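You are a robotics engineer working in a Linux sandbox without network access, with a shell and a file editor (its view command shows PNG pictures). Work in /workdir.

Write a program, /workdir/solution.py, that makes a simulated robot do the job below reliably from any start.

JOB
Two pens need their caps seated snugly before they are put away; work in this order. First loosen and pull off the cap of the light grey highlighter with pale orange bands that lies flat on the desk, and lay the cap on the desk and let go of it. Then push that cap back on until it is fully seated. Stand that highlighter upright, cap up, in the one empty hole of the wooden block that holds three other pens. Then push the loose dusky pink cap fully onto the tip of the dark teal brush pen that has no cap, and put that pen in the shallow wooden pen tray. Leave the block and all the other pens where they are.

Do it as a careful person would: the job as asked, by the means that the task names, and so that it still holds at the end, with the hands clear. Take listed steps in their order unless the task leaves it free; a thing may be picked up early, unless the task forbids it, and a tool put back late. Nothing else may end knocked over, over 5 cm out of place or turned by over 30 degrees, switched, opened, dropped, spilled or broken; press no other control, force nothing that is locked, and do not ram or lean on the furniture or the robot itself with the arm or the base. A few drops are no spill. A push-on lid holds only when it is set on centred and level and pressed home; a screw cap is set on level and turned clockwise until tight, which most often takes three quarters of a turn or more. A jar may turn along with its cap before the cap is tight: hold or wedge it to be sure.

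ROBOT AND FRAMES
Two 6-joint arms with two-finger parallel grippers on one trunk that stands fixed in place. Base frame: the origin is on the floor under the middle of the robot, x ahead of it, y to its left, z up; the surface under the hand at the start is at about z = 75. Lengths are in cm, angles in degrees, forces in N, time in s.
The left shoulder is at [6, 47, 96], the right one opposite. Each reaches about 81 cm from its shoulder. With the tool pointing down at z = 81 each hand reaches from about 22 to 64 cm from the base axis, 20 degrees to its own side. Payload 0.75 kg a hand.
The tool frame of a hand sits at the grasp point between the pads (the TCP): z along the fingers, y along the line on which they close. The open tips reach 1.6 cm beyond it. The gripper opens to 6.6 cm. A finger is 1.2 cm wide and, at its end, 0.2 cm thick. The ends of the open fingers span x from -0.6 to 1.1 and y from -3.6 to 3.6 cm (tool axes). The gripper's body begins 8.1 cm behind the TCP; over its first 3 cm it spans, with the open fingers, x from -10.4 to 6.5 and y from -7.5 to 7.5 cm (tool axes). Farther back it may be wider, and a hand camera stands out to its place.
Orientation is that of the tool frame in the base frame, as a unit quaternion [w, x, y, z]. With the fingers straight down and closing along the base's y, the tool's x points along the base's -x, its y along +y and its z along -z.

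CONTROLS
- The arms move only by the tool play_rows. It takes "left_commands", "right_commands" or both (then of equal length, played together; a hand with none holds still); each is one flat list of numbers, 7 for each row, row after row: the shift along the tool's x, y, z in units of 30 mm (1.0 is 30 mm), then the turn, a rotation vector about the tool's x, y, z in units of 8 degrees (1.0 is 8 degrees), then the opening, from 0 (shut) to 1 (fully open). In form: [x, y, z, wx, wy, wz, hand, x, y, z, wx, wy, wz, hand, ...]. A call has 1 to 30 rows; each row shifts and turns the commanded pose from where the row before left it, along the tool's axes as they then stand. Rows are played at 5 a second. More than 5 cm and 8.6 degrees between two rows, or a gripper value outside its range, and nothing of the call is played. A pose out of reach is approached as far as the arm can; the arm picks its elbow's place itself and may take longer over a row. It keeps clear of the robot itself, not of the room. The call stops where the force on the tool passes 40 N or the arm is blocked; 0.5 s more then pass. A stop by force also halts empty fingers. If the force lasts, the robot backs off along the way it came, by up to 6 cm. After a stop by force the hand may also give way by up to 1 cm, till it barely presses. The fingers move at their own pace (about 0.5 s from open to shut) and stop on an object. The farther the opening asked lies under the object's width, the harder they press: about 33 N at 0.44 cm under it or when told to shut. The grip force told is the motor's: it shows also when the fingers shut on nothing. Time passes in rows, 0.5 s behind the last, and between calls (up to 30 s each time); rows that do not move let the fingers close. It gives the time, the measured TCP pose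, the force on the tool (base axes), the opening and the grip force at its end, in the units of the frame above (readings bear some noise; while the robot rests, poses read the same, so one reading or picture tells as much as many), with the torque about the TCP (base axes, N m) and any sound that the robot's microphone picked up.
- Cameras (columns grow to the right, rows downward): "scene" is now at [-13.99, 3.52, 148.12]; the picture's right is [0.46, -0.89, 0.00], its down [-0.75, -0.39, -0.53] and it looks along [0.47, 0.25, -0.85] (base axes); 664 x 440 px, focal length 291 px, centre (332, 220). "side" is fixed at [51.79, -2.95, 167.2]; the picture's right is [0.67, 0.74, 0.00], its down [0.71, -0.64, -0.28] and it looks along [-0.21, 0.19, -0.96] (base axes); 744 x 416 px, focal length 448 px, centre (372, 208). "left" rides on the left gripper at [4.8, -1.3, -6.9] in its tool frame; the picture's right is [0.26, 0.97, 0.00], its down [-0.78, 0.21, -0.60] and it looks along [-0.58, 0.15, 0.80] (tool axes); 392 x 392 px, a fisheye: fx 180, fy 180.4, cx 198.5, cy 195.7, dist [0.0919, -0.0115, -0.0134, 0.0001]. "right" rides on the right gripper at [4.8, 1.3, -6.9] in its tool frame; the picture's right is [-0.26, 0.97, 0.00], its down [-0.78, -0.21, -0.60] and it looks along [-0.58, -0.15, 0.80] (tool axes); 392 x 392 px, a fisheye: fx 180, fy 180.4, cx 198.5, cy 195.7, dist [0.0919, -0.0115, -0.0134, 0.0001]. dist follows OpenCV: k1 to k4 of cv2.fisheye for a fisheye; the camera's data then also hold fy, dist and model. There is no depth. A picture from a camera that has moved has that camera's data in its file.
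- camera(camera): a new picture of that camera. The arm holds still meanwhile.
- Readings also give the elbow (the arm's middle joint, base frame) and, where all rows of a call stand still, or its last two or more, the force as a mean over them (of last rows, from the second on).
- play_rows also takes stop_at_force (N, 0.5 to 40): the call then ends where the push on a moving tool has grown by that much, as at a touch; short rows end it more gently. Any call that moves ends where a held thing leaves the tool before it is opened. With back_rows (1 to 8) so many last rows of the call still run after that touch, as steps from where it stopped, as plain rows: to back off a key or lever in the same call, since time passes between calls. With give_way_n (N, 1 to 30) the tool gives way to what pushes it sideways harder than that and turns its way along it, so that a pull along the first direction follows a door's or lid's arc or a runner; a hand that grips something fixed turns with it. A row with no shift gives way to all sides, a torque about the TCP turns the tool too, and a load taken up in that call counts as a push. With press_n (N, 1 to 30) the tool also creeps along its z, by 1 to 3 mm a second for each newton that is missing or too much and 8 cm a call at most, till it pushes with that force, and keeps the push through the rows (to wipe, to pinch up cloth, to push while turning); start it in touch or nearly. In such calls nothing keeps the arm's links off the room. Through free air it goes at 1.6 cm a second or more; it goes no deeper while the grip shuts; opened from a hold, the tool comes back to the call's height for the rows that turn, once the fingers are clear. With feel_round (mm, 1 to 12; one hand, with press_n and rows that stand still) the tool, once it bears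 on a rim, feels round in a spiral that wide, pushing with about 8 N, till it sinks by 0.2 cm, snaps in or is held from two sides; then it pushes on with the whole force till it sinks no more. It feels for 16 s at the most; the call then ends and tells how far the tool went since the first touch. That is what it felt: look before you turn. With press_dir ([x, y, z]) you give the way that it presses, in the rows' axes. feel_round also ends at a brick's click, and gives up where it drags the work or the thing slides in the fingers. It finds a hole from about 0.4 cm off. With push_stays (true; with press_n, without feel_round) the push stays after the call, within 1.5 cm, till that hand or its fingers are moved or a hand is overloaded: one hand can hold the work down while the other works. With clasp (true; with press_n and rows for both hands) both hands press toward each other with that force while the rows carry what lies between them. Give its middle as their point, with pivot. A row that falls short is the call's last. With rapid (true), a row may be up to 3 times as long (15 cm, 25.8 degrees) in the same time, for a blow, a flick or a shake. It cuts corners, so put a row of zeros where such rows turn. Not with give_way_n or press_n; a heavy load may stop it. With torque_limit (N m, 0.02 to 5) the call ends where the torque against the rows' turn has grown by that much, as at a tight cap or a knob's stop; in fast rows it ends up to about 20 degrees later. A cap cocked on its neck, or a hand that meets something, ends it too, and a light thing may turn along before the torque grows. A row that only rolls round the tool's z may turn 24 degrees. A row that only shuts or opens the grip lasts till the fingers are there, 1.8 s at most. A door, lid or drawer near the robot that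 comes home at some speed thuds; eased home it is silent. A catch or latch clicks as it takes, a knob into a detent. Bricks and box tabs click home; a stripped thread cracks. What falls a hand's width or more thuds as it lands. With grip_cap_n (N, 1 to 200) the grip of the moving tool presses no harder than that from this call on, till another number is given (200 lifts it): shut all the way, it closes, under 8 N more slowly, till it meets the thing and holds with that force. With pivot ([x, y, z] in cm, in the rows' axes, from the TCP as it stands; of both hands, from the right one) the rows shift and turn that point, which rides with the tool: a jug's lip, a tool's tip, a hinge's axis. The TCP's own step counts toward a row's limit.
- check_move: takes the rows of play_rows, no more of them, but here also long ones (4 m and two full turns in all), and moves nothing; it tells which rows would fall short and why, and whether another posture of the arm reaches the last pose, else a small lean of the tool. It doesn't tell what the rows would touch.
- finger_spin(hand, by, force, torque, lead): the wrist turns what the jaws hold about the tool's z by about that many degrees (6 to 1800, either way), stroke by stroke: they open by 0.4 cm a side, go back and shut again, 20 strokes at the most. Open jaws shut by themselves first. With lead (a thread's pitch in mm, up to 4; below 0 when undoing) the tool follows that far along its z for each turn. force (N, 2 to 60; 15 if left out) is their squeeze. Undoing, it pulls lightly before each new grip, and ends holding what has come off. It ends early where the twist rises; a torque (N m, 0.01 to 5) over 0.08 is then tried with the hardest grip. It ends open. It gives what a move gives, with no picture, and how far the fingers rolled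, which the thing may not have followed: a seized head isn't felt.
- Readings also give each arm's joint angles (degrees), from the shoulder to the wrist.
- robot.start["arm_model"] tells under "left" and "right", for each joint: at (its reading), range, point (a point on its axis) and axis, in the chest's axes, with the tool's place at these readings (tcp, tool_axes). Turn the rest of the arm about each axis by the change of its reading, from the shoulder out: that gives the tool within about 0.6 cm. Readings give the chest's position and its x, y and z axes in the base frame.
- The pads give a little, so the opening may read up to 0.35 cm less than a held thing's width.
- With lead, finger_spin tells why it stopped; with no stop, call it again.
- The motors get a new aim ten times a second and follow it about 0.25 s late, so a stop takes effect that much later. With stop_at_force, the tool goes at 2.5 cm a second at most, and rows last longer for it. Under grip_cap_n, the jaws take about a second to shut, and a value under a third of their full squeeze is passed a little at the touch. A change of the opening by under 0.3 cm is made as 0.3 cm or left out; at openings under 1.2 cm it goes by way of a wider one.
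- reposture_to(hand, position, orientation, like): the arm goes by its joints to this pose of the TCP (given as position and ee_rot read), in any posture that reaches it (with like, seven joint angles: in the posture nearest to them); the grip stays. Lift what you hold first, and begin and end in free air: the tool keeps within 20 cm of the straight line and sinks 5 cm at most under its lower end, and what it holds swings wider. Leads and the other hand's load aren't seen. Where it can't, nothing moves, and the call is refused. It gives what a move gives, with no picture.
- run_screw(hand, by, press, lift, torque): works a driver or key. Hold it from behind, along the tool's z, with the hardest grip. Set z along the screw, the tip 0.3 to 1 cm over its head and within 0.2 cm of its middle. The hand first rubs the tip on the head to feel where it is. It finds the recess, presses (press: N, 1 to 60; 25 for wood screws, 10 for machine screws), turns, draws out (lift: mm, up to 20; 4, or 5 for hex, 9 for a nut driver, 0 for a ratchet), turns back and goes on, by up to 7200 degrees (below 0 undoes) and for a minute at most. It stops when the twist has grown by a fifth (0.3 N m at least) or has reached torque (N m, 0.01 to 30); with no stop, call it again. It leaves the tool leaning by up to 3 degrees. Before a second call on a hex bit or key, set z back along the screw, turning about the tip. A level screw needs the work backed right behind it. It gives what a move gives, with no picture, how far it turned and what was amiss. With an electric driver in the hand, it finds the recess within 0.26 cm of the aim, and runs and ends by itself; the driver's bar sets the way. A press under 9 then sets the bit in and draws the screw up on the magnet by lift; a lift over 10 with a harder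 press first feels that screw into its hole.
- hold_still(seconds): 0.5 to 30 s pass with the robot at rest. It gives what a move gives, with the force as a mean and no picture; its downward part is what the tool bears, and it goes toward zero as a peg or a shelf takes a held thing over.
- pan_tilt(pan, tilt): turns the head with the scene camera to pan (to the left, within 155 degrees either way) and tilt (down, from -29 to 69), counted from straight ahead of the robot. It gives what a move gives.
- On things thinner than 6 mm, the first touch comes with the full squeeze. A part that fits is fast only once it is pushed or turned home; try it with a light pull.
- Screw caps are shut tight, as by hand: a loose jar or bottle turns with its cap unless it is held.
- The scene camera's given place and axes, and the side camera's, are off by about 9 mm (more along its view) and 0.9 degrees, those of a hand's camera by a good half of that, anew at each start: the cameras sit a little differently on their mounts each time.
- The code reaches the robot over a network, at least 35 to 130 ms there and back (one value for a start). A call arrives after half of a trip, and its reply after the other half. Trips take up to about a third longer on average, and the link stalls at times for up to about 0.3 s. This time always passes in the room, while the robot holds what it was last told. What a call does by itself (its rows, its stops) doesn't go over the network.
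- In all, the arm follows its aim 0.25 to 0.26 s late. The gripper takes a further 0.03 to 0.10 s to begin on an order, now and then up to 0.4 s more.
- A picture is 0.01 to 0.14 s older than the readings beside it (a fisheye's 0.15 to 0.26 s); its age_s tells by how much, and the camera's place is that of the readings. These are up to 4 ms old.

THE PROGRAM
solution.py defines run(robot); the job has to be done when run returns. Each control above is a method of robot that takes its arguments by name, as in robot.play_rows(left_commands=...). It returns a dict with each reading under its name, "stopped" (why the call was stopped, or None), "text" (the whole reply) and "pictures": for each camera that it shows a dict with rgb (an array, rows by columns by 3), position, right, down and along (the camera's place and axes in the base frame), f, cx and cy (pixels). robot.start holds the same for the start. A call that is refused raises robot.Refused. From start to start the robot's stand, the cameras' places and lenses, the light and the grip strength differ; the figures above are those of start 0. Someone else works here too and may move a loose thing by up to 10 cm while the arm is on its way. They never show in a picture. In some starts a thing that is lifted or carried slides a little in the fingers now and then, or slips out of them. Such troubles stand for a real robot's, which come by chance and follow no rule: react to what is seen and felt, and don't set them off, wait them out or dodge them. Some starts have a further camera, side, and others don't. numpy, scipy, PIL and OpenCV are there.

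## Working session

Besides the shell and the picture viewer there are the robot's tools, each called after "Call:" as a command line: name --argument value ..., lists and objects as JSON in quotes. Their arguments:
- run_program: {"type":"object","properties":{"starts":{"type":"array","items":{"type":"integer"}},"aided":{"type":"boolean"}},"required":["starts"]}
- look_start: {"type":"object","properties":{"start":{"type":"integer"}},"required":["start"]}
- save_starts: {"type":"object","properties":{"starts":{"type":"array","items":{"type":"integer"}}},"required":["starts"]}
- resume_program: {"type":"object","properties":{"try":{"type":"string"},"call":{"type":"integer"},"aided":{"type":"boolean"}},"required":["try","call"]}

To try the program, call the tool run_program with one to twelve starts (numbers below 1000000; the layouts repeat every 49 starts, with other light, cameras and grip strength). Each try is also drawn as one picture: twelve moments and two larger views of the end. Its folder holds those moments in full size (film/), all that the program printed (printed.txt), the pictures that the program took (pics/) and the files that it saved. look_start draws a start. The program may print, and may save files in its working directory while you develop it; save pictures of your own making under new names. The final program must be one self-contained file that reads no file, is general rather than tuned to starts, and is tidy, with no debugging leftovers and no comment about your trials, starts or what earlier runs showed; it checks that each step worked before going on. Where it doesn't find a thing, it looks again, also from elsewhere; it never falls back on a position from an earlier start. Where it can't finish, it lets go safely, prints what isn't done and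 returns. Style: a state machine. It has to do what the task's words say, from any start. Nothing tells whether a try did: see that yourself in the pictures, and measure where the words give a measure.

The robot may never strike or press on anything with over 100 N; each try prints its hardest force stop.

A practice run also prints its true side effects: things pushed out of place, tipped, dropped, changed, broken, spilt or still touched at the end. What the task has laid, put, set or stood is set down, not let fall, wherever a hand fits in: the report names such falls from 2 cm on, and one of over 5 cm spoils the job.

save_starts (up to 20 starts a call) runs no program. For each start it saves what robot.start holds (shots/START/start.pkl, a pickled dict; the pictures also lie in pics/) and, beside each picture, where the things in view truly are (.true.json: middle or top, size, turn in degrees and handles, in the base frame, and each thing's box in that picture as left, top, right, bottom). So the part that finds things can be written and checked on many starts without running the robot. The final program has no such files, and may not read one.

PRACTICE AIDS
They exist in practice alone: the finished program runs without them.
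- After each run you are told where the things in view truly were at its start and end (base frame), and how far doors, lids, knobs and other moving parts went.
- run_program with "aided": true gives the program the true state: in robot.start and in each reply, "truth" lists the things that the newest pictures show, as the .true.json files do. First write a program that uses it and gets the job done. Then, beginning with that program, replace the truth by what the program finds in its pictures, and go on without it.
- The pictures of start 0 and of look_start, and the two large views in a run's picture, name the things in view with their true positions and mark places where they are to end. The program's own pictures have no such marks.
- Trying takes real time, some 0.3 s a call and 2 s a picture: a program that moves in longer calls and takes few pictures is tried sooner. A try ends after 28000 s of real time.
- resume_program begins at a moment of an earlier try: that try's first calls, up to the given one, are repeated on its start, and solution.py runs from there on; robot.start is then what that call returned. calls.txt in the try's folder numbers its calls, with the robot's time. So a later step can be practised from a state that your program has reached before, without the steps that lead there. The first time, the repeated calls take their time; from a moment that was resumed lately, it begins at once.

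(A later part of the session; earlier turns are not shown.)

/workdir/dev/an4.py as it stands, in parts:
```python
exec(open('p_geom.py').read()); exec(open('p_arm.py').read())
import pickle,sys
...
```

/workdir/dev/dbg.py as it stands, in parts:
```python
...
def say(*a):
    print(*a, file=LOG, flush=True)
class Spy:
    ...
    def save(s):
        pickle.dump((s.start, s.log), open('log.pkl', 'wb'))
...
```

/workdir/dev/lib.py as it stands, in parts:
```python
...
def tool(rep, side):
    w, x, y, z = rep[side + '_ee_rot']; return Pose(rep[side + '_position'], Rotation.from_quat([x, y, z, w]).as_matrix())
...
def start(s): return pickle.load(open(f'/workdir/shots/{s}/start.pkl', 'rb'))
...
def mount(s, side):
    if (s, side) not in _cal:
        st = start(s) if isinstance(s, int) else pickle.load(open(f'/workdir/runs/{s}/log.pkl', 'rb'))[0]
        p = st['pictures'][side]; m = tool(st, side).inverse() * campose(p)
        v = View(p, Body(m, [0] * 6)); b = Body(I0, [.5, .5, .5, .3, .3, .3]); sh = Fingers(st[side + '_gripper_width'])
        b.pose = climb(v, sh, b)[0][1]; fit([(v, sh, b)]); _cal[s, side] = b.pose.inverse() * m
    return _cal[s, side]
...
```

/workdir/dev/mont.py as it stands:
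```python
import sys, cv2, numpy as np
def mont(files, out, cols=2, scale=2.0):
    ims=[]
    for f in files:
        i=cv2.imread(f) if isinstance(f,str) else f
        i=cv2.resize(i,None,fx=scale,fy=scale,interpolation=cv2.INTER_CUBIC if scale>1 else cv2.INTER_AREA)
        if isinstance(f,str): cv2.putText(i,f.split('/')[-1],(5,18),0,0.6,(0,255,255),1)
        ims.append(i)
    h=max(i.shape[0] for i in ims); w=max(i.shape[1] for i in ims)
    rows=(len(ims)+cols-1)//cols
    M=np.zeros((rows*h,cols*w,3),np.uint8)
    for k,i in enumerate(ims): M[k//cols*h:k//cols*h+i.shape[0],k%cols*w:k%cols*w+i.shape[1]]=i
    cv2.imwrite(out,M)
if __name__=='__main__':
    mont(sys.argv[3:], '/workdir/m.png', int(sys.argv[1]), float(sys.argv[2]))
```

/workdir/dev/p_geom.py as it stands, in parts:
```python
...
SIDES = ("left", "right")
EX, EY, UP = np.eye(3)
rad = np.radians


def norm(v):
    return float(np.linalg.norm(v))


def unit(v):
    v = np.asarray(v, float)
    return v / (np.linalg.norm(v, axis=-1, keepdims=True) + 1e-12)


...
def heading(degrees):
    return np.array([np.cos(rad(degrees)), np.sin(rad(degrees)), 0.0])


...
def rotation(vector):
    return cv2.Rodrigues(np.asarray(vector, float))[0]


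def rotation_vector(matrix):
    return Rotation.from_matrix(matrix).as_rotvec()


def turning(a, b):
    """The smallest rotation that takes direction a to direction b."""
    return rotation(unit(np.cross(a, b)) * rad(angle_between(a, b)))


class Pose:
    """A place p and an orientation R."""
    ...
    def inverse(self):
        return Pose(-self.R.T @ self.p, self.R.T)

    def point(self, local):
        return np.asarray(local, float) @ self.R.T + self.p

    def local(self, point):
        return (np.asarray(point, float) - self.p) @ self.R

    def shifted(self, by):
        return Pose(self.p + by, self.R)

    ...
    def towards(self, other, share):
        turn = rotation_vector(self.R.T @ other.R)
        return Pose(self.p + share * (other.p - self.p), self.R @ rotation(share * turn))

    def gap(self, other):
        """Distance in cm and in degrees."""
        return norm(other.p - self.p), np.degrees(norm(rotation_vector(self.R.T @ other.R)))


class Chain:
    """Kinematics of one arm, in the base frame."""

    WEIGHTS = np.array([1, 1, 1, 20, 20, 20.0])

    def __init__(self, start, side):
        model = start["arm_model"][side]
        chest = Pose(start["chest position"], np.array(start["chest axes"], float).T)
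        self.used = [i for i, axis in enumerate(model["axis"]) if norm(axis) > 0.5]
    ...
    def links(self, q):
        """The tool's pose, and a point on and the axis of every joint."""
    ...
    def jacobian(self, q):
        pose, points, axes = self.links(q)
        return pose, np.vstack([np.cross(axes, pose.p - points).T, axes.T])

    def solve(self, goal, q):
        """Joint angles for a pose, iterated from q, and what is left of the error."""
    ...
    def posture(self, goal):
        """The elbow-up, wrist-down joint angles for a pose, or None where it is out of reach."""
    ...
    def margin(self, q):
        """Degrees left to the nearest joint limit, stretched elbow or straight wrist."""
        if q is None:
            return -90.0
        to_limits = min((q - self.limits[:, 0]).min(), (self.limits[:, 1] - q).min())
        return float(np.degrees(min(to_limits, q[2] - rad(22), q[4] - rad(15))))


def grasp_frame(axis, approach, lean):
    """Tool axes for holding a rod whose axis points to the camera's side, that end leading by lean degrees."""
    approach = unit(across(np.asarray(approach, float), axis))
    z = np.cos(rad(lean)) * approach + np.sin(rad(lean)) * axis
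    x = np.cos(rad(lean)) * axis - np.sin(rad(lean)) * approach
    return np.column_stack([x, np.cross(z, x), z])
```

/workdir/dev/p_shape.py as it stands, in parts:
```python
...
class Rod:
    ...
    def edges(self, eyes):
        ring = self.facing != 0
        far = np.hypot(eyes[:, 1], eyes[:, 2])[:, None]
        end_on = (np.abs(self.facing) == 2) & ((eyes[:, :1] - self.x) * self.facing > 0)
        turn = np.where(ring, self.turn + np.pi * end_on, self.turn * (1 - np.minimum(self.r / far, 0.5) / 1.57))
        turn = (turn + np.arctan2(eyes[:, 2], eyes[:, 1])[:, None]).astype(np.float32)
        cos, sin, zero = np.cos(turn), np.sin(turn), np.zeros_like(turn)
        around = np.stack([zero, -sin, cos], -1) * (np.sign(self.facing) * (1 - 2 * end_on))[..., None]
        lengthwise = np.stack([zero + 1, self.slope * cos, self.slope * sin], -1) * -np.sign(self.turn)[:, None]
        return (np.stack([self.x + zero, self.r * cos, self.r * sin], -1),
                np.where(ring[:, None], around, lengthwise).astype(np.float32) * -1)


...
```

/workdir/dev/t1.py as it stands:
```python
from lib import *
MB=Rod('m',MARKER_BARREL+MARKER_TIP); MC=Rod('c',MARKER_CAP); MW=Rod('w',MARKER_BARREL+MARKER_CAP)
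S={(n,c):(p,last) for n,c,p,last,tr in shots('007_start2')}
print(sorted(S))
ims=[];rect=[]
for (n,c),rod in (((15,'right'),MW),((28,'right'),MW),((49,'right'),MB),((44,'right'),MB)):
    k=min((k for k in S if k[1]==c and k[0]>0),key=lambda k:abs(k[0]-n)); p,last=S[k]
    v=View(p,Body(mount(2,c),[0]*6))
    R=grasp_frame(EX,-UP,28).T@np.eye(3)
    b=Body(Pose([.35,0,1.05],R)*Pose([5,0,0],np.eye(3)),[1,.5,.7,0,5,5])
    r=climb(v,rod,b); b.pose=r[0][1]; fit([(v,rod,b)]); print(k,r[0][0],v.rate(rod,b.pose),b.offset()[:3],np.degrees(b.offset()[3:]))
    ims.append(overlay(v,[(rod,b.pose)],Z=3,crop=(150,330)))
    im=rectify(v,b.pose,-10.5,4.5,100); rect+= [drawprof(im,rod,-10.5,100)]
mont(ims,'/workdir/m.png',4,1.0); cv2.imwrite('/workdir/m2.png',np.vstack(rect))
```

View /workdir/m.png

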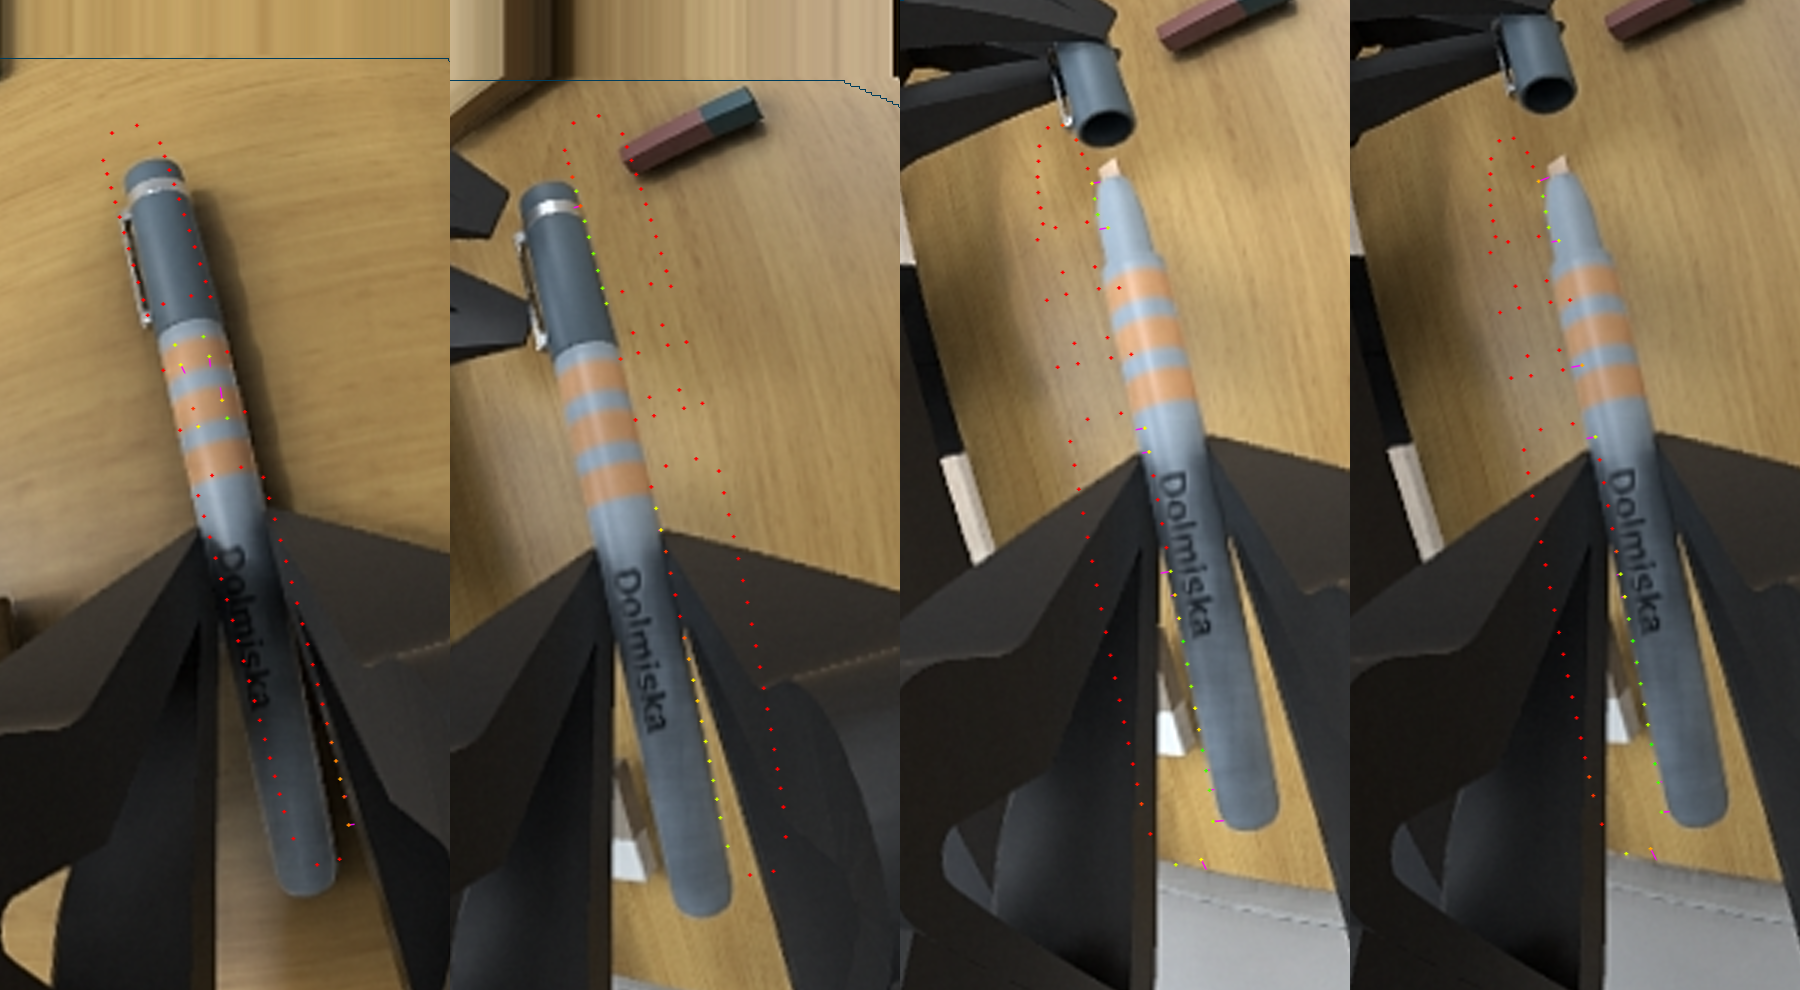

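```bash
cd /workdir/dev; sed -i 's/lengthwise).astype(np.float32) \* -1)/lengthwise).astype(np.float32))/' p_shape.py; python3 t1.py; python3 - <<'E'
import cv2,numpy as np
a=cv2.imread('/workdir/m.png');b=cv2.imread('/workdir/m2.png')
a=cv2.resize(a,None,fx=1500/1800,fy=1500/1800)
cv2.imwrite('/workdir/m.png',np.vstack([a[:,:1500],b[:,:1500]]))
E
```

```text
[(0, 'left'), (0, 'right'), (0, 'scene'), (0, 'side'), (12, 'right'), (14, 'right'), (22, 'left'), (23, 'right'), (24, 'side'), (27, 'left'), (28, 'right'), (31, 'left'), (32, 'right'), (34, 'left'), (35, 'right'), (37, 'left'), (39, 'left'), (41, 'left'), (43, 'left'), (44, 'right'), (48, 'left'), (49, 'right'), (52, 'left'), (55, 'left'), (58, 'left'), (61, 'left'), (64, 'left'), (67, 'left'), (70, 'left'), (71, 'right')]
(14, 'right') 0.27020005773207073 0.27296361327171326 [-0.77 -0.02 -0.55] [-0.    5.38 -0.07]
(28, 'right') 0.4311092389586374 0.42492011189460754 [-0.78 -0.01 -0.55] [-0.    5.27 -0.15]
(49, 'right') 0.37496195894408074 0.40607553720474243 [-0.81  0.   -0.52] [-0.    6.4   0.04]
(44, 'right') 0.38148661864177424 0.4096909761428833 [-0.81  0.01 -0.51] [-0.    6.37  0.08]
```

View /workdir/m.png

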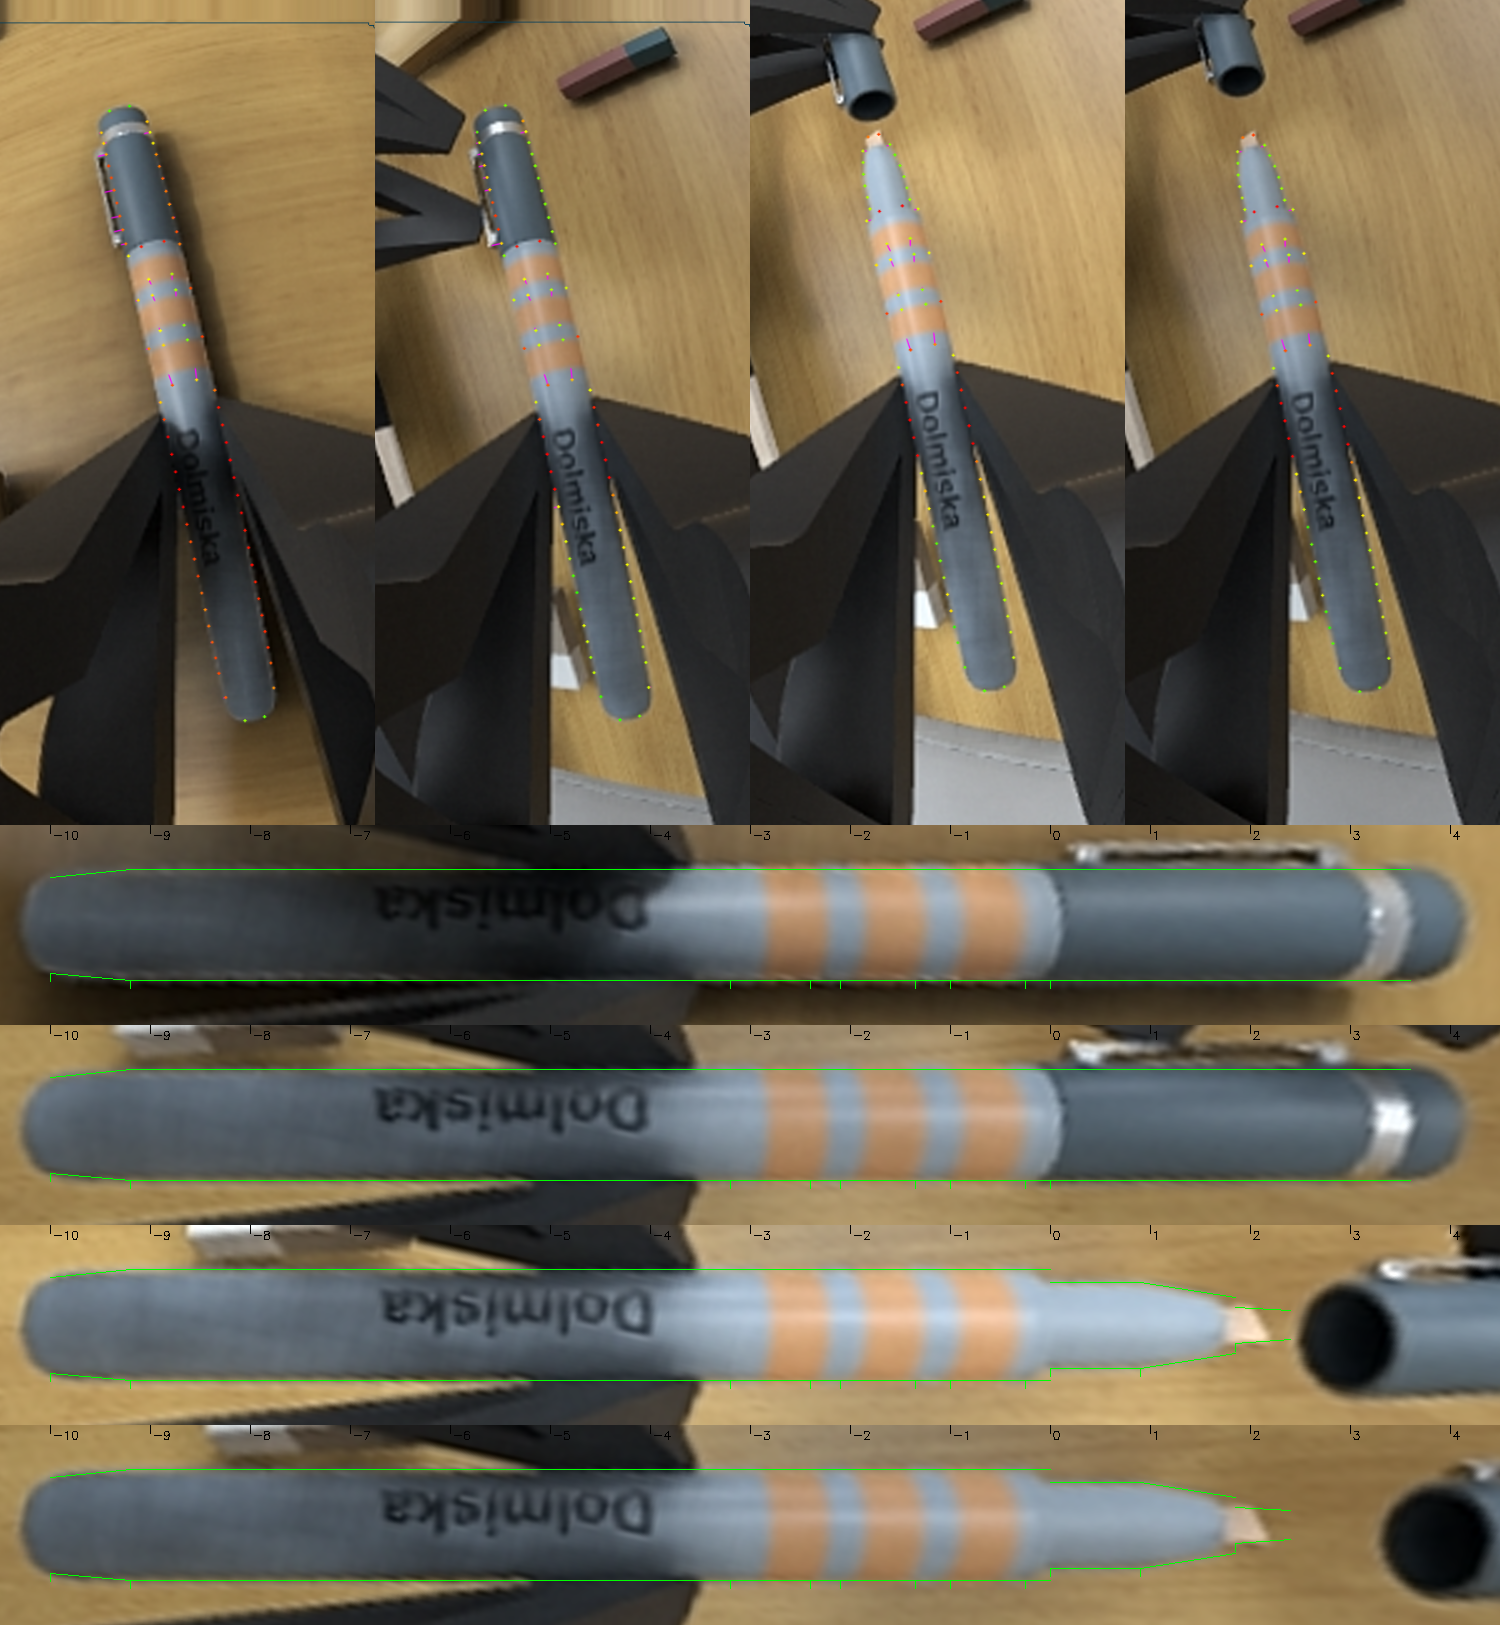

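```bash
cd /workdir; A=runs/005_start2/pics; B=runs/003_start0/pics; python3 dev/mont.py 3 1.6 $A/012_left.png $A/023_left.png $A/027_right.png $A/058_left.png $A/059_right.png $B/002_right.png $B/003_left.png $B/005_right.png $B/006_left.png
```

```text
(no output)
```

View /workdir/m.png

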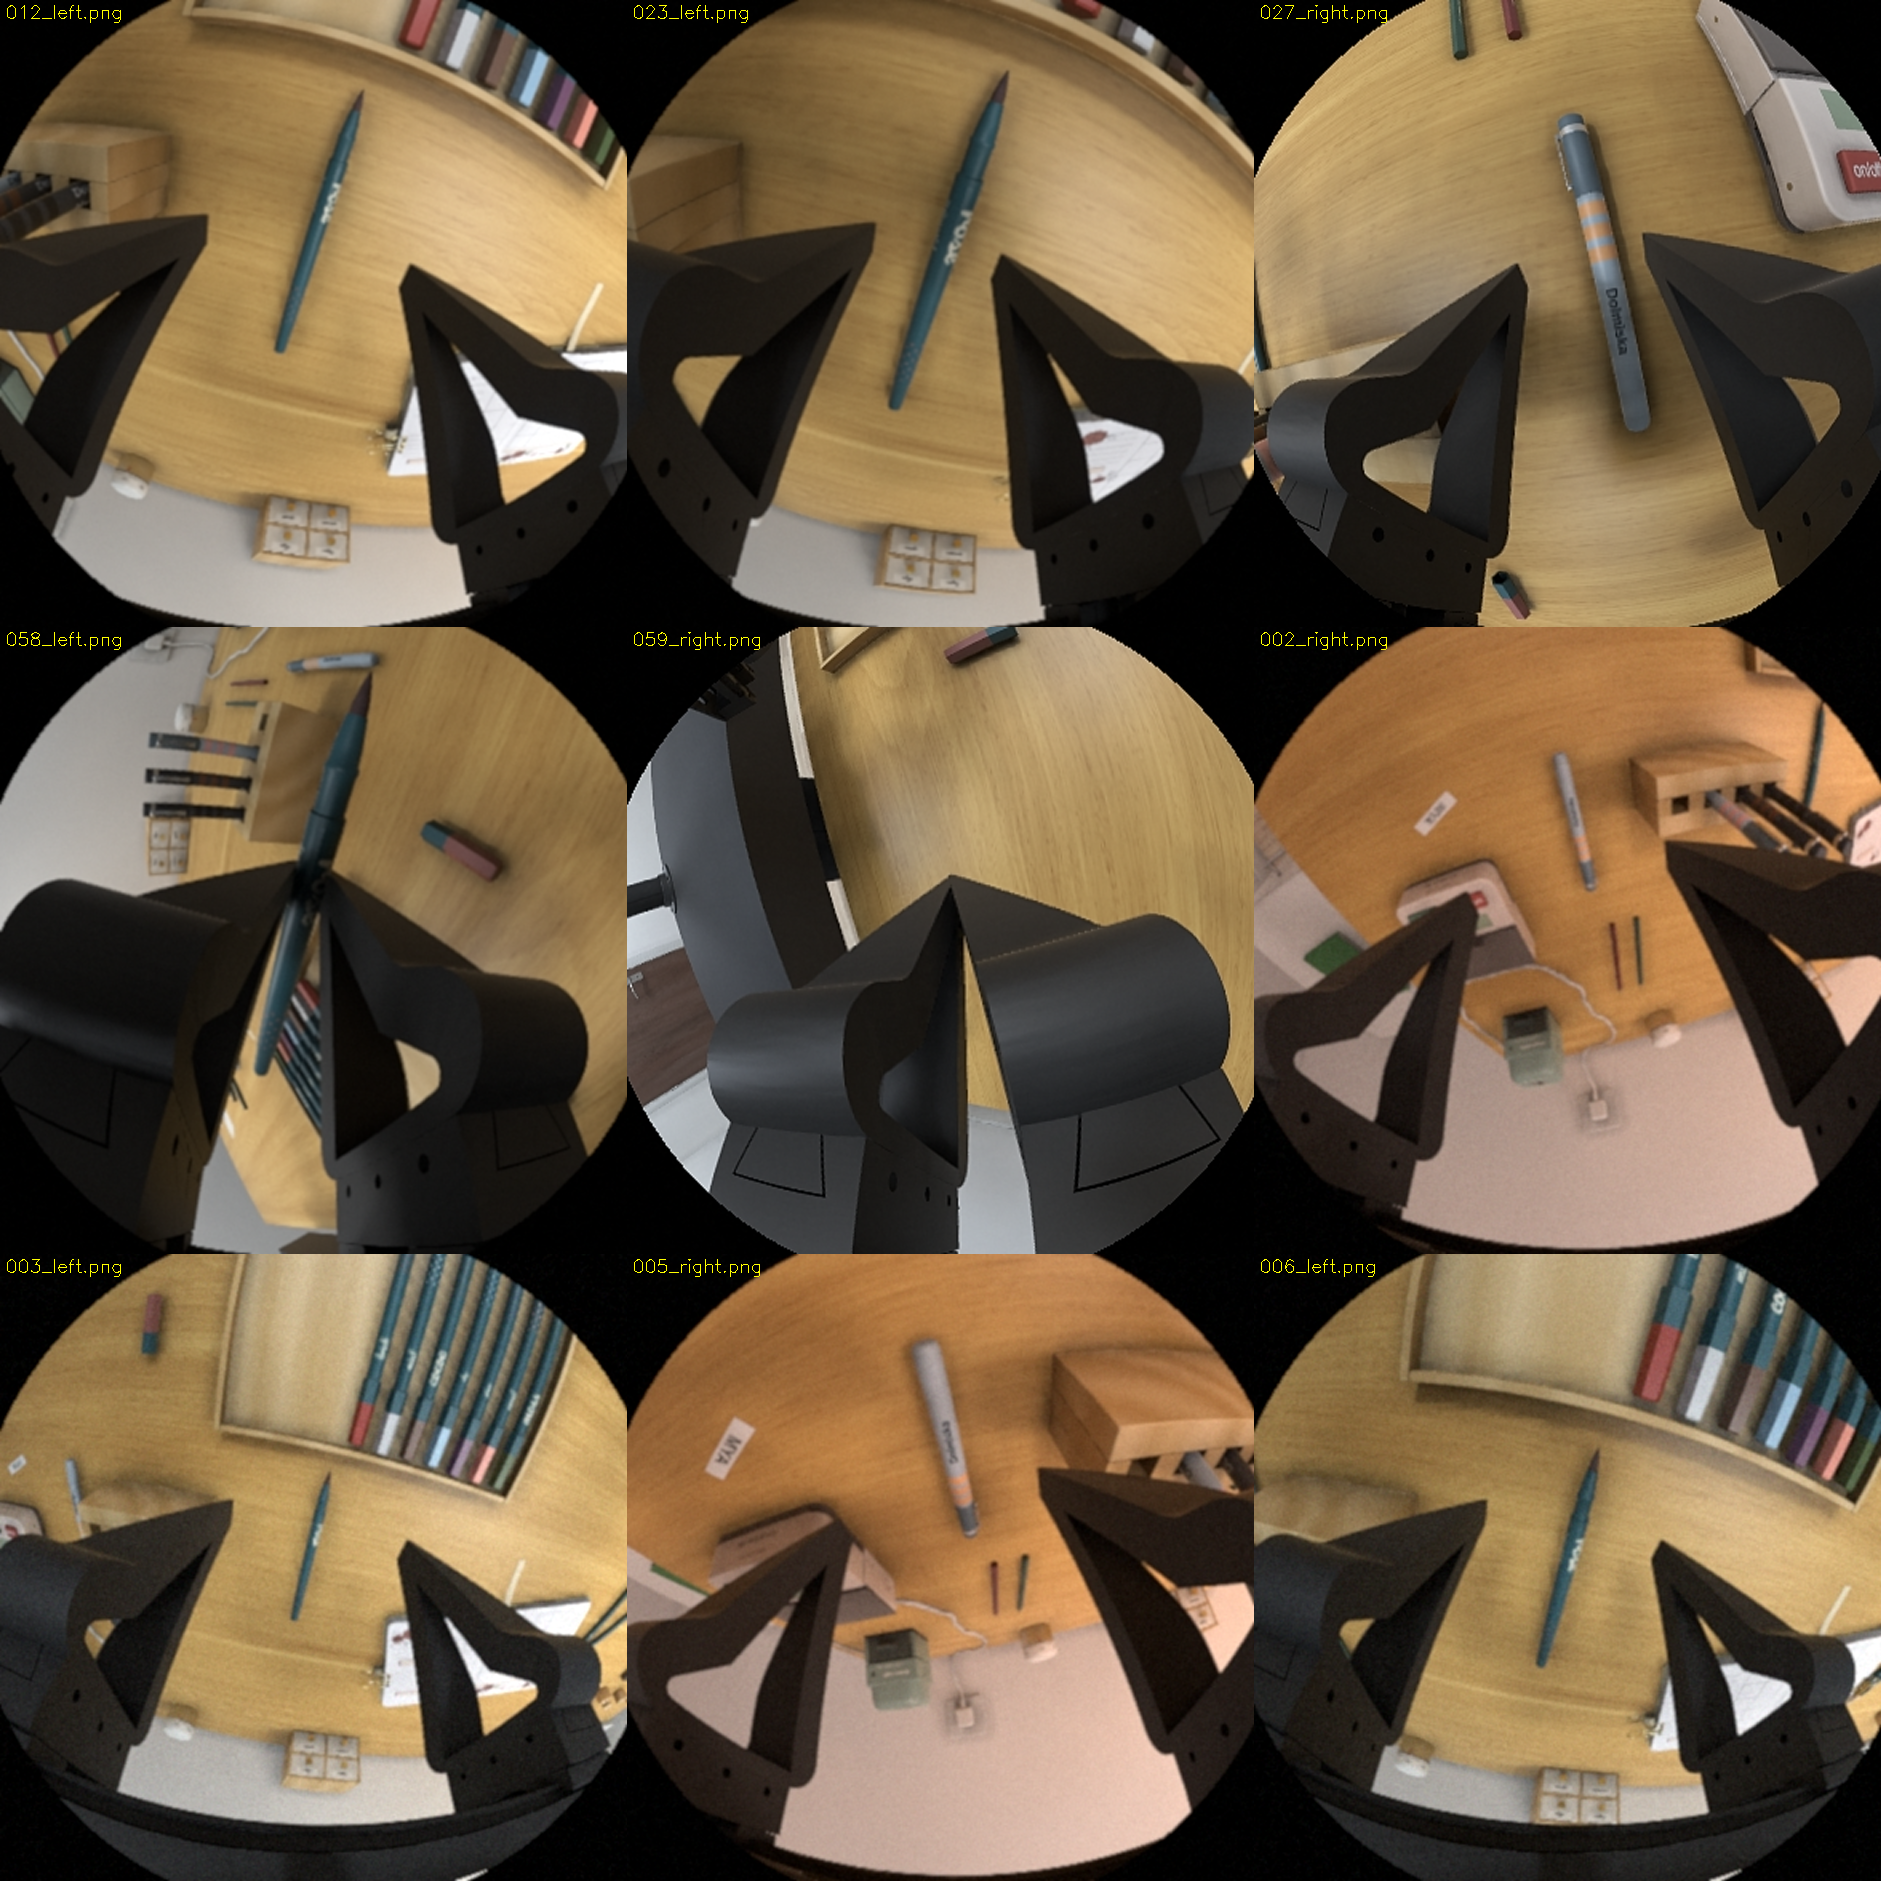

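```bash
cd /workdir/dev; cat > an5.py <<'E'
from lib import *
st=start(0); L,R=[Chain(st,s) for s in SIDES]
print('wrist',L.tool.local(L.points[4]),'limits',np.degrees(R.limits).T)
t=time.time()
for s in (0,-10):
    print('insert s',s)
    for h in range(0,140,15):
        out=[]
        for z in (82,90):
            F=grasp_frame(-UP,heading(h),28); g=Pose(np.array([52,4.1+s,z])-F@[.35,0,1.05],F); q=R.posture(g)
            out.append((round(R.margin(q)),None if q is None else np.degrees(q).round().tolist()))
        print(h,out)
print(time.time()-t)
for c in ((35,0,83),(35,-10,83),(32,-6,83)):
  print('mate',c)
  for u in (75,90,105):
    u=heading(u)
    for name,ch,ax,d in (('R',R,u,-5),('L',L,-u,3)):
        row=[]
        for roll in range(-60,61,15):
            F=grasp_frame(ax,rotation(u*rad(roll))@-UP,28); row.append(round(ch.margin(ch.posture(Pose(np.array(c)+d*u-F@[.35,0,1.05],F)))))
        print(u,name,row)
E
python3 an5.py
```

```text
wrist [ -0.01   0.01 -19.97] limits [[-175. -104.    2. -175. -105. -175.]
 [ 175.   70.  178.  175.  126.  175.]]
insert s 0
0 [(3, [62.0, 67.0, 43.0, -69.0, 56.0, 96.0]), (11, [62.0, 59.0, 43.0, -64.0, 59.0, 88.0])]
15 [(13, [59.0, 57.0, 63.0, -82.0, 38.0, 104.0]), (21, [59.0, 49.0, 63.0, -72.0, 40.0, 91.0])]
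30 [(7, [54.0, 52.0, 74.0, -104.0, 22.0, 117.0]), (7, [54.0, 43.0, 74.0, -82.0, 22.0, 93.0])]
45 [(-4, [49.0, 50.0, 78.0, -160.0, 11.0, 162.0]), (-11, [49.0, 41.0, 78.0, -105.0, 4.0, 106.0])]
60 [(1, [44.0, 51.0, 76.0, 119.0, 16.0, -128.0]), (-1, [44.0, 42.0, 76.0, 87.0, 14.0, -94.0])]
75 [(15, [39.0, 55.0, 68.0, 89.0, 31.0, -108.0]), (17, [39.0, 46.0, 68.0, 76.0, 32.0, -92.0])]
90 [(8, [35.0, 62.0, 53.0, 74.0, 49.0, -100.0]), (16, [35.0, 54.0, 53.0, 67.0, 51.0, -90.0])]
105 [(-90, None), (-90, None)]
120 [(-90, None), (-90, None)]
135 [(-90, None), (-90, None)]
insert s -10
0 [(21, [56.0, 49.0, 81.0, -86.0, 47.0, 120.0]), (31, [56.0, 39.0, 81.0, -78.0, 48.0, 107.0])]
15 [(19, [52.0, 44.0, 92.0, -108.0, 34.0, 131.0]), (17, [52.0, 34.0, 92.0, -93.0, 32.0, 113.0])]
30 [(9, [47.0, 41.0, 98.0, -142.0, 24.0, 153.0]), (2, [47.0, 30.0, 98.0, -122.0, 17.0, 131.0])]
45 [(3, [40.0, 40.0, 99.0, 169.0, 22.0, -172.0]), (-3, [40.0, 30.0, 99.0, 160.0, 12.0, -162.0])]
60 [(13, [34.0, 42.0, 96.0, 126.0, 28.0, -142.0]), (8, [34.0, 32.0, 96.0, 106.0, 23.0, -120.0])]
75 [(24, [30.0, 46.0, 88.0, 97.0, 39.0, -125.0]), (24, [30.0, 36.0, 88.0, 86.0, 39.0, -110.0])]
90 [(18, [26.0, 52.0, 75.0, 80.0, 54.0, -116.0]), (27, [26.0, 43.0, 75.0, 73.0, 56.0, -106.0])]
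105 [(9, [25.0, 61.0, 56.0, 68.0, 70.0, -110.0]), (18, [25.0, 52.0, 56.0, 65.0, 73.0, -102.0])]
120 [(-90, None), (-90, None)]
135 [(-90, None), (-90, None)]
0.057504892349243164
mate (35, 0, 83)
[0.26 0.97 0.  ] R [36, 21, 7, 0, 11, 25, 36, 29, 22]
[0.26 0.97 0.  ] L [16, 0, -8, 12, 32, 28, 18, 6, -90]
[0. 1. 0.] R [28, 9, -7, 3, 20, 36, 29, 20, 11]
[0. 1. 0.] L [27, 9, -6, 4, 21, 34, 27, 18, 9]
[-0.26  0.97  0.  ] R [12, 2, -7, 12, 32, 30, 20, 8, -90]
[-0.26  0.97  0.  ] L [34, 21, 8, 0, 12, 26, 33, 27, 19]
mate (35, -10, 83)
[0.26 0.97 0.  ] R [39, 20, 1, -7, 9, 25, 41, 37, 28]
[0.26 0.97 0.  ] L [13, -5, 1, 20, 21, 10, -90, -90, -90]
[0. 1. 0.] R [27, 13, -9, 1, 20, 37, 38, 29, 21]
[0. 1. 0.] L [24, 10, -3, 15, 26, 20, 10, -90, -90]
[-0.26  0.97  0.  ] R [-4, 11, -1, 13, 31, 39, 31, 21, 11]
[-0.26  0.97  0.  ] L [21, 26, 17, -3, 18, 26, 20, 14, 6]
mate (32, -6, 83)
[0.26 0.97 0.  ] R [40, 23, 6, -5, 6, 21, 36, 37, 29]
[0.26 0.97 0.  ] L [19, -1, -6, 13, 31, 23, 13, -6, -90]
[0. 1. 0.] R [35, 14, -7, -3, 16, 33, 38, 30, 22]
[0. 1. 0.] L [27, 12, 2, 8, 22, 30, 23, 14, 4]
[-0.26  0.97  0.  ] R [7, -3, -6, 9, 27, 40, 31, 22, 12]
[-0.26  0.97  0.  ] L [28, 26, 15, 0, 15, 25, 30, 24, 17]
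```

```bash
cd /workdir/dev; python3 - <<'E'
s=open('p_geom.py').read()
s=s.replace('''class Chain:''','''HERE = Pose(np.zeros(3), np.eye(3))


class Chain:''',1)
open('p_geom.py','w').write(s)
E
cat > p_arm.py <<'E'


# ---------------------------------------------------------------- moving

DESK = 75.0
STICTION = rad([0.12, 0.95, 0.35, 0.12, 0.2, 0.12])
STIFFNESS = 100 * np.array([110, 200, 200, 55, 55, 55.0])  # N cm per radian
FINGER_BALLS = np.array([(0.35, 0.2, 1.1, 0.55), (0.2, 0.7, -0.5, 1.0), (0, 1.2, -2.2, 1.4), (0, 1.8, -4.6, 2.0)])
HAND_BALLS = np.array([(0, -5.5, -9.5, 2.3), (0, 0, -9.5, 2.3), (0, 5.5, -9.5, 2.3), (4.8, 0, -8.8, 2.8),
                       (-5.5, 0, -10, 1.6), (-9.0, 0, -9.5, 1.7), (0, 0, -14, 4.0)])
OWN_STAND = (Pose([-15, 0, 42], np.eye(3)), np.array([30, 70, 42.0]))


class Trouble(Exception):
    """A step did not work out."""


class Arm:
    """One arm: what it reads, what it was last told, and what it holds."""

    def __init__(self, start, side):
        self.side, self.chain = side, Chain(start, side)
        self.outward = EY if side == "left" else -EY
        self.read(start)
        self.aim = self.q.copy()
        self.learnt = np.zeros((2, 6))
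        self.opening = 1.0
        self.bias = HERE  # where the hand truly is, seen from where it is read
        self.mount = self.pose.inverse() * camera_pose(start["pictures"][side])
        self.load = None

    @property
    def hand(self):
        return self.pose * self.bias

    def read(self, reply):
        side = self.side
        w, x, y, z = reply[side + "_ee_rot"]
        self.pose = Pose(reply[side + "_position"], Rotation.from_quat([x, y, z, w]).as_matrix())
        self.q = self.chain.solve(self.pose, rad(np.array(reply[side + "_joint angles"])[self.chain.used]))[0]
        self.width = reply[side + "_gripper_width"]

    def balls(self, q, width=None):
        """Balls (x, y, z, radius) that cover the forearm, the hand and what it holds."""
        pose, points, _ = self.chain.links(q)
        fingers = FINGER_BALLS + [0, (self.width if width is None else width) / 2, 0, 0]
        own = np.vstack([fingers, fingers * [1, -1, 1, 1], HAND_BALLS])
        if self.load:
            own = np.vstack([own, self.load.balls(self.load.hold)])
        forearm = np.c_[np.linspace(points[4], points[2], 6), np.full(6, 4.0)]
        return np.vstack([np.c_[pose.point(own[:, :3]), own[:, 3]], forearm])

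    def rows(self, aims):
        """Rows of play_rows that take the commanded pose through these joint angles."""
        rows, pose = [], self.chain.pose(self.aim)
        for q in aims:
            following = self.chain.pose(q)
            step = pose.inverse() * following
            rows.append([*(step.p / 3.0), *(np.degrees(rotation_vector(step.R)) / 8.0), self.opening])
            pose = following
        return rows

    def line(self, q, goal):
        """Joint angles along the straight way from q to a pose as read."""
        start, path = self.chain.pose(q), [q]
        far, turn = start.gap(goal)
        count = int(max(far / 1.5, turn / 5.0)) + 1
        for k in range(1, count + 1):
            q, error = self.chain.solve(start.towards(goal, k / count), path[-1])
            if error > 0.1 or self.chain.margin(q) < -10:
                raise Trouble(f"the {self.side} arm cannot reach that far")
            path.append(q)
        return path

    def band(self, q):
        """How far the command must lie under and over each joint's angle before the joint gives."""
        points = self.chain.links(q)[1]
        load = norm((points[4] - points[1])[:2]) - 31.0
        band = np.array([-STICTION, STICTION]) + self.learnt
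        band[:, 1] -= load * rad([0.055, 0.028])
        return band

    def rest(self, q, push=(0, 0, 0)):
        """The command under which the joints stay at q while the hand exerts a force."""
        return q + self.band(q).mean(axis=0) + np.asarray(push) @ self.chain.jacobian(q)[1][:3] / STIFFNESS

    def aims_along(self, path):
        """Commands that lead each joint by its friction, so that it follows the path."""
        aims = []
        for before, q in zip(path, path[1:]):
            low, high = self.band(q)
            aims.append(q + low + (high - low) * np.clip(0.5 + (q - before) / rad(0.08), 0, 1))
        return aims

    def learn(self, path):
        """Adjusts the friction band by how far the joints fell short of a path's end."""
        short = np.clip(path[-1] - self.q, -rad(0.8), rad(0.8))
        for joint, (last, whole) in enumerate(zip(path[-1] - path[-2], path[-1] - path[0])):
            if joint not in (1, 2):
                self.learnt[:, joint] += 0.35 * short[joint]
            elif abs(last) > rad(0.04):
                stuck = abs(whole) > rad(0.1) and abs(self.q[joint] - path[0][joint]) < 0.35 * abs(whole)
                self.learnt[int(last > 0), joint] += 0.6 * short[joint] + stuck * np.sign(last) * rad(0.12)
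        middle, half = self.learnt.mean(axis=0), (self.learnt[1] - self.learnt[0]) / 2
        self.learnt = middle + np.outer([-1, 1], np.clip(half, -0.5 * STICTION, STICTION))


def ball_gap(some, others):
    return float((np.linalg.norm(some[:, None, :3] - others[:, :3], axis=2) - some[:, 3:] - others[:, 3]).min())


def box_gap(balls, pose, half):
    out = np.abs(pose.local(balls[:, :3])) - half
    return float((np.linalg.norm(np.maximum(out, 0), axis=1) + np.minimum(out.max(1), 0) - balls[:, 3]).min())


def height(balls):
    return float((balls[:, 2] - balls[:, 3]).min()) - DESK


class Rig:
    """Moves the arms by their readings, making up for friction and give in the joints."""

    def __init__(self, robot):
        self.robot = robot
        self.left, self.right = self.arms = [Arm(robot.start, side) for side in SIDES]
        self.boxes = {"stand": OWN_STAND}
        self.sounds = ""

    def other(self, arm):
        return self.right if arm is self.left else self.left

    def read(self, reply):
        for arm in self.arms:
            arm.read(reply)
        self.sounds += "".join(line for line in reply["text"].splitlines() if line.startswith("heard"))
        return reply

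    def room(self, balls):
        return min(box_gap(balls, *box) for box in self.boxes.values())

    def play(self, aims):
        """Plays lists of commanded joint angles, {arm: aims}."""
        count = max(len(path) for path in aims.values())
        aims = {arm: [arm.aim] + list(path) + [path[-1]] * (count - len(path)) for arm, path in aims.items()}
        fine = {arm: [] for arm in aims}
        for k in range(count):
            gaps = [arm.chain.pose(path[k]).gap(arm.chain.pose(path[k + 1])) for arm, path in aims.items()]
            parts = int(max(max(far / 3.0, turn / 7.0) for far, turn in gaps)) + 1
            for arm, path in aims.items():
                fine[arm] += list(np.linspace(path[k], path[k + 1], parts + 1)[1:])
        for first in range(0, len(next(iter(fine.values()))), 30):
            commands = {arm.side + "_commands": np.ravel(arm.rows(path[first:first + 30])).tolist()
                        for arm, path in fine.items()}
            reply = self.read(self.robot.play_rows(**commands))
            for arm, path in fine.items():
                arm.aim = arm.q.copy() if reply["stopped"] else path[first:first + 30][-1]
            if reply["stopped"]:
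                raise Trouble(f"a move was stopped: {reply['stopped']}")
            for arm in self.arms:
                if arm.load and arm.width < 0.4:
                    raise Trouble(f"the {arm.load.name} slipped out of the fingers")

    def follow(self, paths, free=True):
        """Follows paths of joint angles, {arm: path}, and ends with the joints unloaded."""
        aims = {}
        for arm, path in paths.items():
            lead = arm.aims_along(path)
            aims[arm] = lead + [lead[-1], lead[-1], arm.rest(path[-1])]
        self.play(aims)
        if free:
            for arm, path in paths.items():
                arm.learn(path)

    def move(self, goals, within=0.3, tries=1, free=True):
        """Moves hands straight to poses, {arm: pose}, and corrects until they are read within so many cm."""
        for _ in range(tries):
            self.follow({arm: arm.line(arm.q, goal * arm.bias.inverse()) for arm, goal in goals.items()}, free)
            goals = {arm: goal for arm, goal in goals.items()
                     if norm(arm.hand.point(PINCH) - goal.point(PINCH)) > within}
            if not goals:
                break

    def travel(self, arm, goal):
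        """Takes a hand to a distant pose, on the lowest way that stays clear of everything."""
        end = arm.chain.posture(goal)
        if end is None:
            raise Trouble(f"the {arm.side} arm cannot reach that far")
        other = self.other(arm).balls(self.other(arm).q)

        def leeway(q):
            balls = arm.balls(q)
            return [min(self.room(balls), 3.0), min(ball_gap(balls, other), 3.0), min(height(balls), 5.0)]

        needed, ways = np.minimum(leeway(arm.q), leeway(end)), []
        for lift, aside in ((0, 0), (5, 0), (10, 0), (5, 8), (16, 0), (12, 10), (22, 0), (20, 16)):
            by = lift * UP + aside * arm.outward
            try:
                out, back = arm.line(arm.q, arm.pose.shifted(by)), arm.line(end, goal.shifted(by))
            except Trouble:
                continue
            count = int(np.abs(back[-1] - out[-1]).max() / rad(6)) + 2
            path = out[:-1] + list(np.linspace(out[-1], back[-1], count)) + back[-2::-1]
            ways.append((float((np.min([leeway(q) for q in path], axis=0) - needed).min()), path))
            if ways[-1][0] > -0.3:
                break
        shortfall, path = max(ways, key=lambda way: way[0], default=(-9, None))
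        if shortfall < -2.0:
            raise Trouble(f"the {arm.side} arm has no clear way")
        arm.bias = HERE
        self.follow({arm: path})

    def grip(self, arm, width):
        arm.opening = float(np.clip(width / 6.6, 0, 1))
        self.play({arm: [arm.aim] * 4})

    def touch_down(self, arm, goal, deepest):
        """Lowers a hand through a pose till it rests on something. Tells whether it met anything."""
        for below in np.arange(goal.p[2] - arm.hand.p[2] + 0.6, deepest + 0.6, 0.6):
            aim = goal.shifted(-below * UP)
            self.move({arm: aim}, free=False)
            if arm.hand.p[2] - aim.p[2] > 0.65:
                self.play({arm: [arm.rest(arm.q)]})
                return True
        return False

    def squeeze(self, pushes, forces, sound):
        """Both hands stay in place and exert a growing force, {arm: direction}, till a sound is heard."""
        stay, self.sounds = {arm: arm.q.copy() for arm in pushes}, ""
        for force in forces:
            self.play({arm: [arm.rest(stay[arm], force * way)] * 3 for arm, way in pushes.items()})
            if sound in self.sounds:
                break
        return sound in self.sounds
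E
python3 - <<'E'
s=open('/workdir/dev/p_geom.py').read()
s=s.replace('''rad = np.radians
''','''PINCH = np.array([0.35, 0.0, 1.15])  # where a rod's axis passes between the fingertips, in the tool's frame
rad = np.radians
''',1)
s+='''

def camera_pose(picture):
    axes = np.array([picture["right"], picture["down"], picture["along"]], float).T
    return Pose(picture["position"], Rotation.from_matrix(axes).as_matrix())


def level(place, degrees):
    """A pose that is only turned about the vertical."""
    return Pose(place, rotation(UP * rad(degrees)))
'''
open('/workdir/dev/p_geom.py','w').write(s)
E
cat > e7.py <<'E'
def looking(arm, target, way, distance, spin_list=range(-180, 180, 20)):
    """Best tool pose whose camera looks along way at target."""
    best = (-99, None)
    for spin in spin_list:
        Rc = turning(UP, way) @ rotation(UP * rad(spin))
        g = Pose(target - way * distance, Rc @ rotation(EX * rad(-20))) * arm.mount.inverse()
        m = arm.chain.margin(arm.chain.posture(g))
        if m > best[0]: best = (m, g)
    return best
def run(robot):
    robot = Spy(robot); rig = Rig(robot); L, R = rig.arms
    def tr(n): return np.array(robot.truth[n].get('centre', robot.truth[n].get('top')))
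    def cam(c, tag):
        robot.camera(camera=c); robot.log[-1][2]['tag'] = tag
    def hover(a, p, axis, lean, roll, hs, tag):
        F = grasp_frame(axis, rotation(axis * rad(roll)) @ -UP, lean); g = Pose(p - F @ PINCH, F)
        for k, h in enumerate(hs):
            if k == 0: rig.travel(a, g.shifted(h * UP))
            else: rig.move({a: g.shifted(h * UP)})
            cam(a.side, f'{tag}{h}')
            if k == 0: rig.grip(a, 3.0)
        rig.move({a: g.shifted(10 * UP)})
    park = {a: Pose([30, 0, 100] + 42 * a.outward, grasp_frame(-EX, -UP, 0)) for a in rig.arms}
    try:
        rig.boxes['b'] = (level([52, 3, 82], 0), np.array([3, 11, 7]))
        for a in rig.arms: rig.travel(a, park[a])
        rig.read(robot.pan_tilt(pan=5, tilt=50)); cam('scene', 'scene')
        s = tr('apricot highlighter')[1] + 3; S = s * EY
        rig.boxes['b'] = (level([52, 8 + s, 78], 0), np.array([2.3, 5.6, 3])); rig.boxes['p'] = (level([52, 9.3 + s, 84], 0), np.array([.7, 3.2, 5]))
        for a, y in ((R, -12), (L, 22)):
            F = grasp_frame(EX, -UP, 30); rig.travel(a, Pose([36, y, 100], F)); cam(a.side, 'survey')
        rig.travel(L, park[L])
        hover(R, np.array([52.9, -3 + s, 75.55]), EX, 28, 10, (9, 3.5), 'marker')
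        hover(R, np.array([35, 7 + s, 75.6]), EX, 28, 10, (9, 3.5), 'pink')
        rig.travel(R, park[R])
        hover(L, np.array([51, 23 + s, 75.5]), -EX, 10, 15, (9, 3.5), 'brush')
        hover(L, np.array([35.5, 18.5 + s, 76.1]), EX, 20, 0, (10, 4), 'tray')
        hover(L, np.array([38, 52 + s, 75.5]), EX, 10, 0, (15,), 'other')
        hole = np.array([52, 4.1 + s, 80.8])
        way = unit(heading(-15) * np.cos(rad(40)) - UP * np.sin(rad(40)))
        m, g = looking(L, hole + 2 * UP, way, 19); say('left look', m, g.p)
        rig.grip(L, 6.6); rig.travel(L, g)
        rig.grip(R, 1.0)
        F = grasp_frame(-UP, heading(80), 28); g = Pose(hole - F @ PINCH, F)
        rig.travel(R, g.shifted(9 * UP - 4 * heading(80))); cam('right', 'hole0')
        rig.move({R: g.shifted(7.3 * UP - heading(80))}); cam('right', 'hole1'); cam('left', 'hole1')
    except Exception:
        say(traceback.format_exc())
    finally:
        robot.save()
E
python3 - <<'E'
from lib import *
st=start(0); R=Chain(st,'right'); L=Chain(st,'left')
for s in (0,-10):
  for ch,p,ax,lean,roll in ((R,(52.9,-3+s,75.5),EX,28,10),(L,(51,23+s,75.5),-EX,10,15),(L,(35.5,18.5+s,76),EX,20,0),(L,(38,52+s,90),EX,10,0),(R,(36,-12,100),EX,30,0),(L,(36,22,100),EX,30,0)):
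    F=grasp_frame(ax,rotation(ax*rad(roll))@-UP,lean); print(s,p,F[:,2],[round(ch.margin(ch.posture(Pose(np.array(p)+h*UP,F)))) for h in (0,10)])
E
```

```text
0 (52.9, -3, 75.5) [ 0.47  0.15 -0.87] [11, 21]
0 (51, 23, 75.5) [-0.17 -0.25 -0.95] [20, 30]
0 (35.5, 18.5, 76) [ 0.34  0.   -0.94] [11, 26]
0 (38, 52, 90) [ 0.17  0.   -0.98] [6, 6]
0 (36, -12, 100) [ 0.5   0.   -0.87] [48, 46]
0 (36, 22, 100) [ 0.5   0.   -0.87] [41, 50]
-10 (52.9, -13, 75.5) [ 0.47  0.15 -0.87] [9, 20]
-10 (51, 13, 75.5) [-0.17 -0.25 -0.95] [11, 19]
-10 (35.5, 8.5, 76) [ 0.34  0.   -0.94] [23, 36]
-10 (38, 42, 90) [ 0.17  0.   -0.98] [6, 5]
-10 (36, -12, 100) [ 0.5   0.   -0.87] [48, 46]
-10 (36, 22, 100) [ 0.5   0.   -0.87] [41, 50]
```

```bash
cd /workdir/dev; cat p_geom.py p_arm.py dbg.py e7.py > ../solution.py
```

```text
(no output)
```

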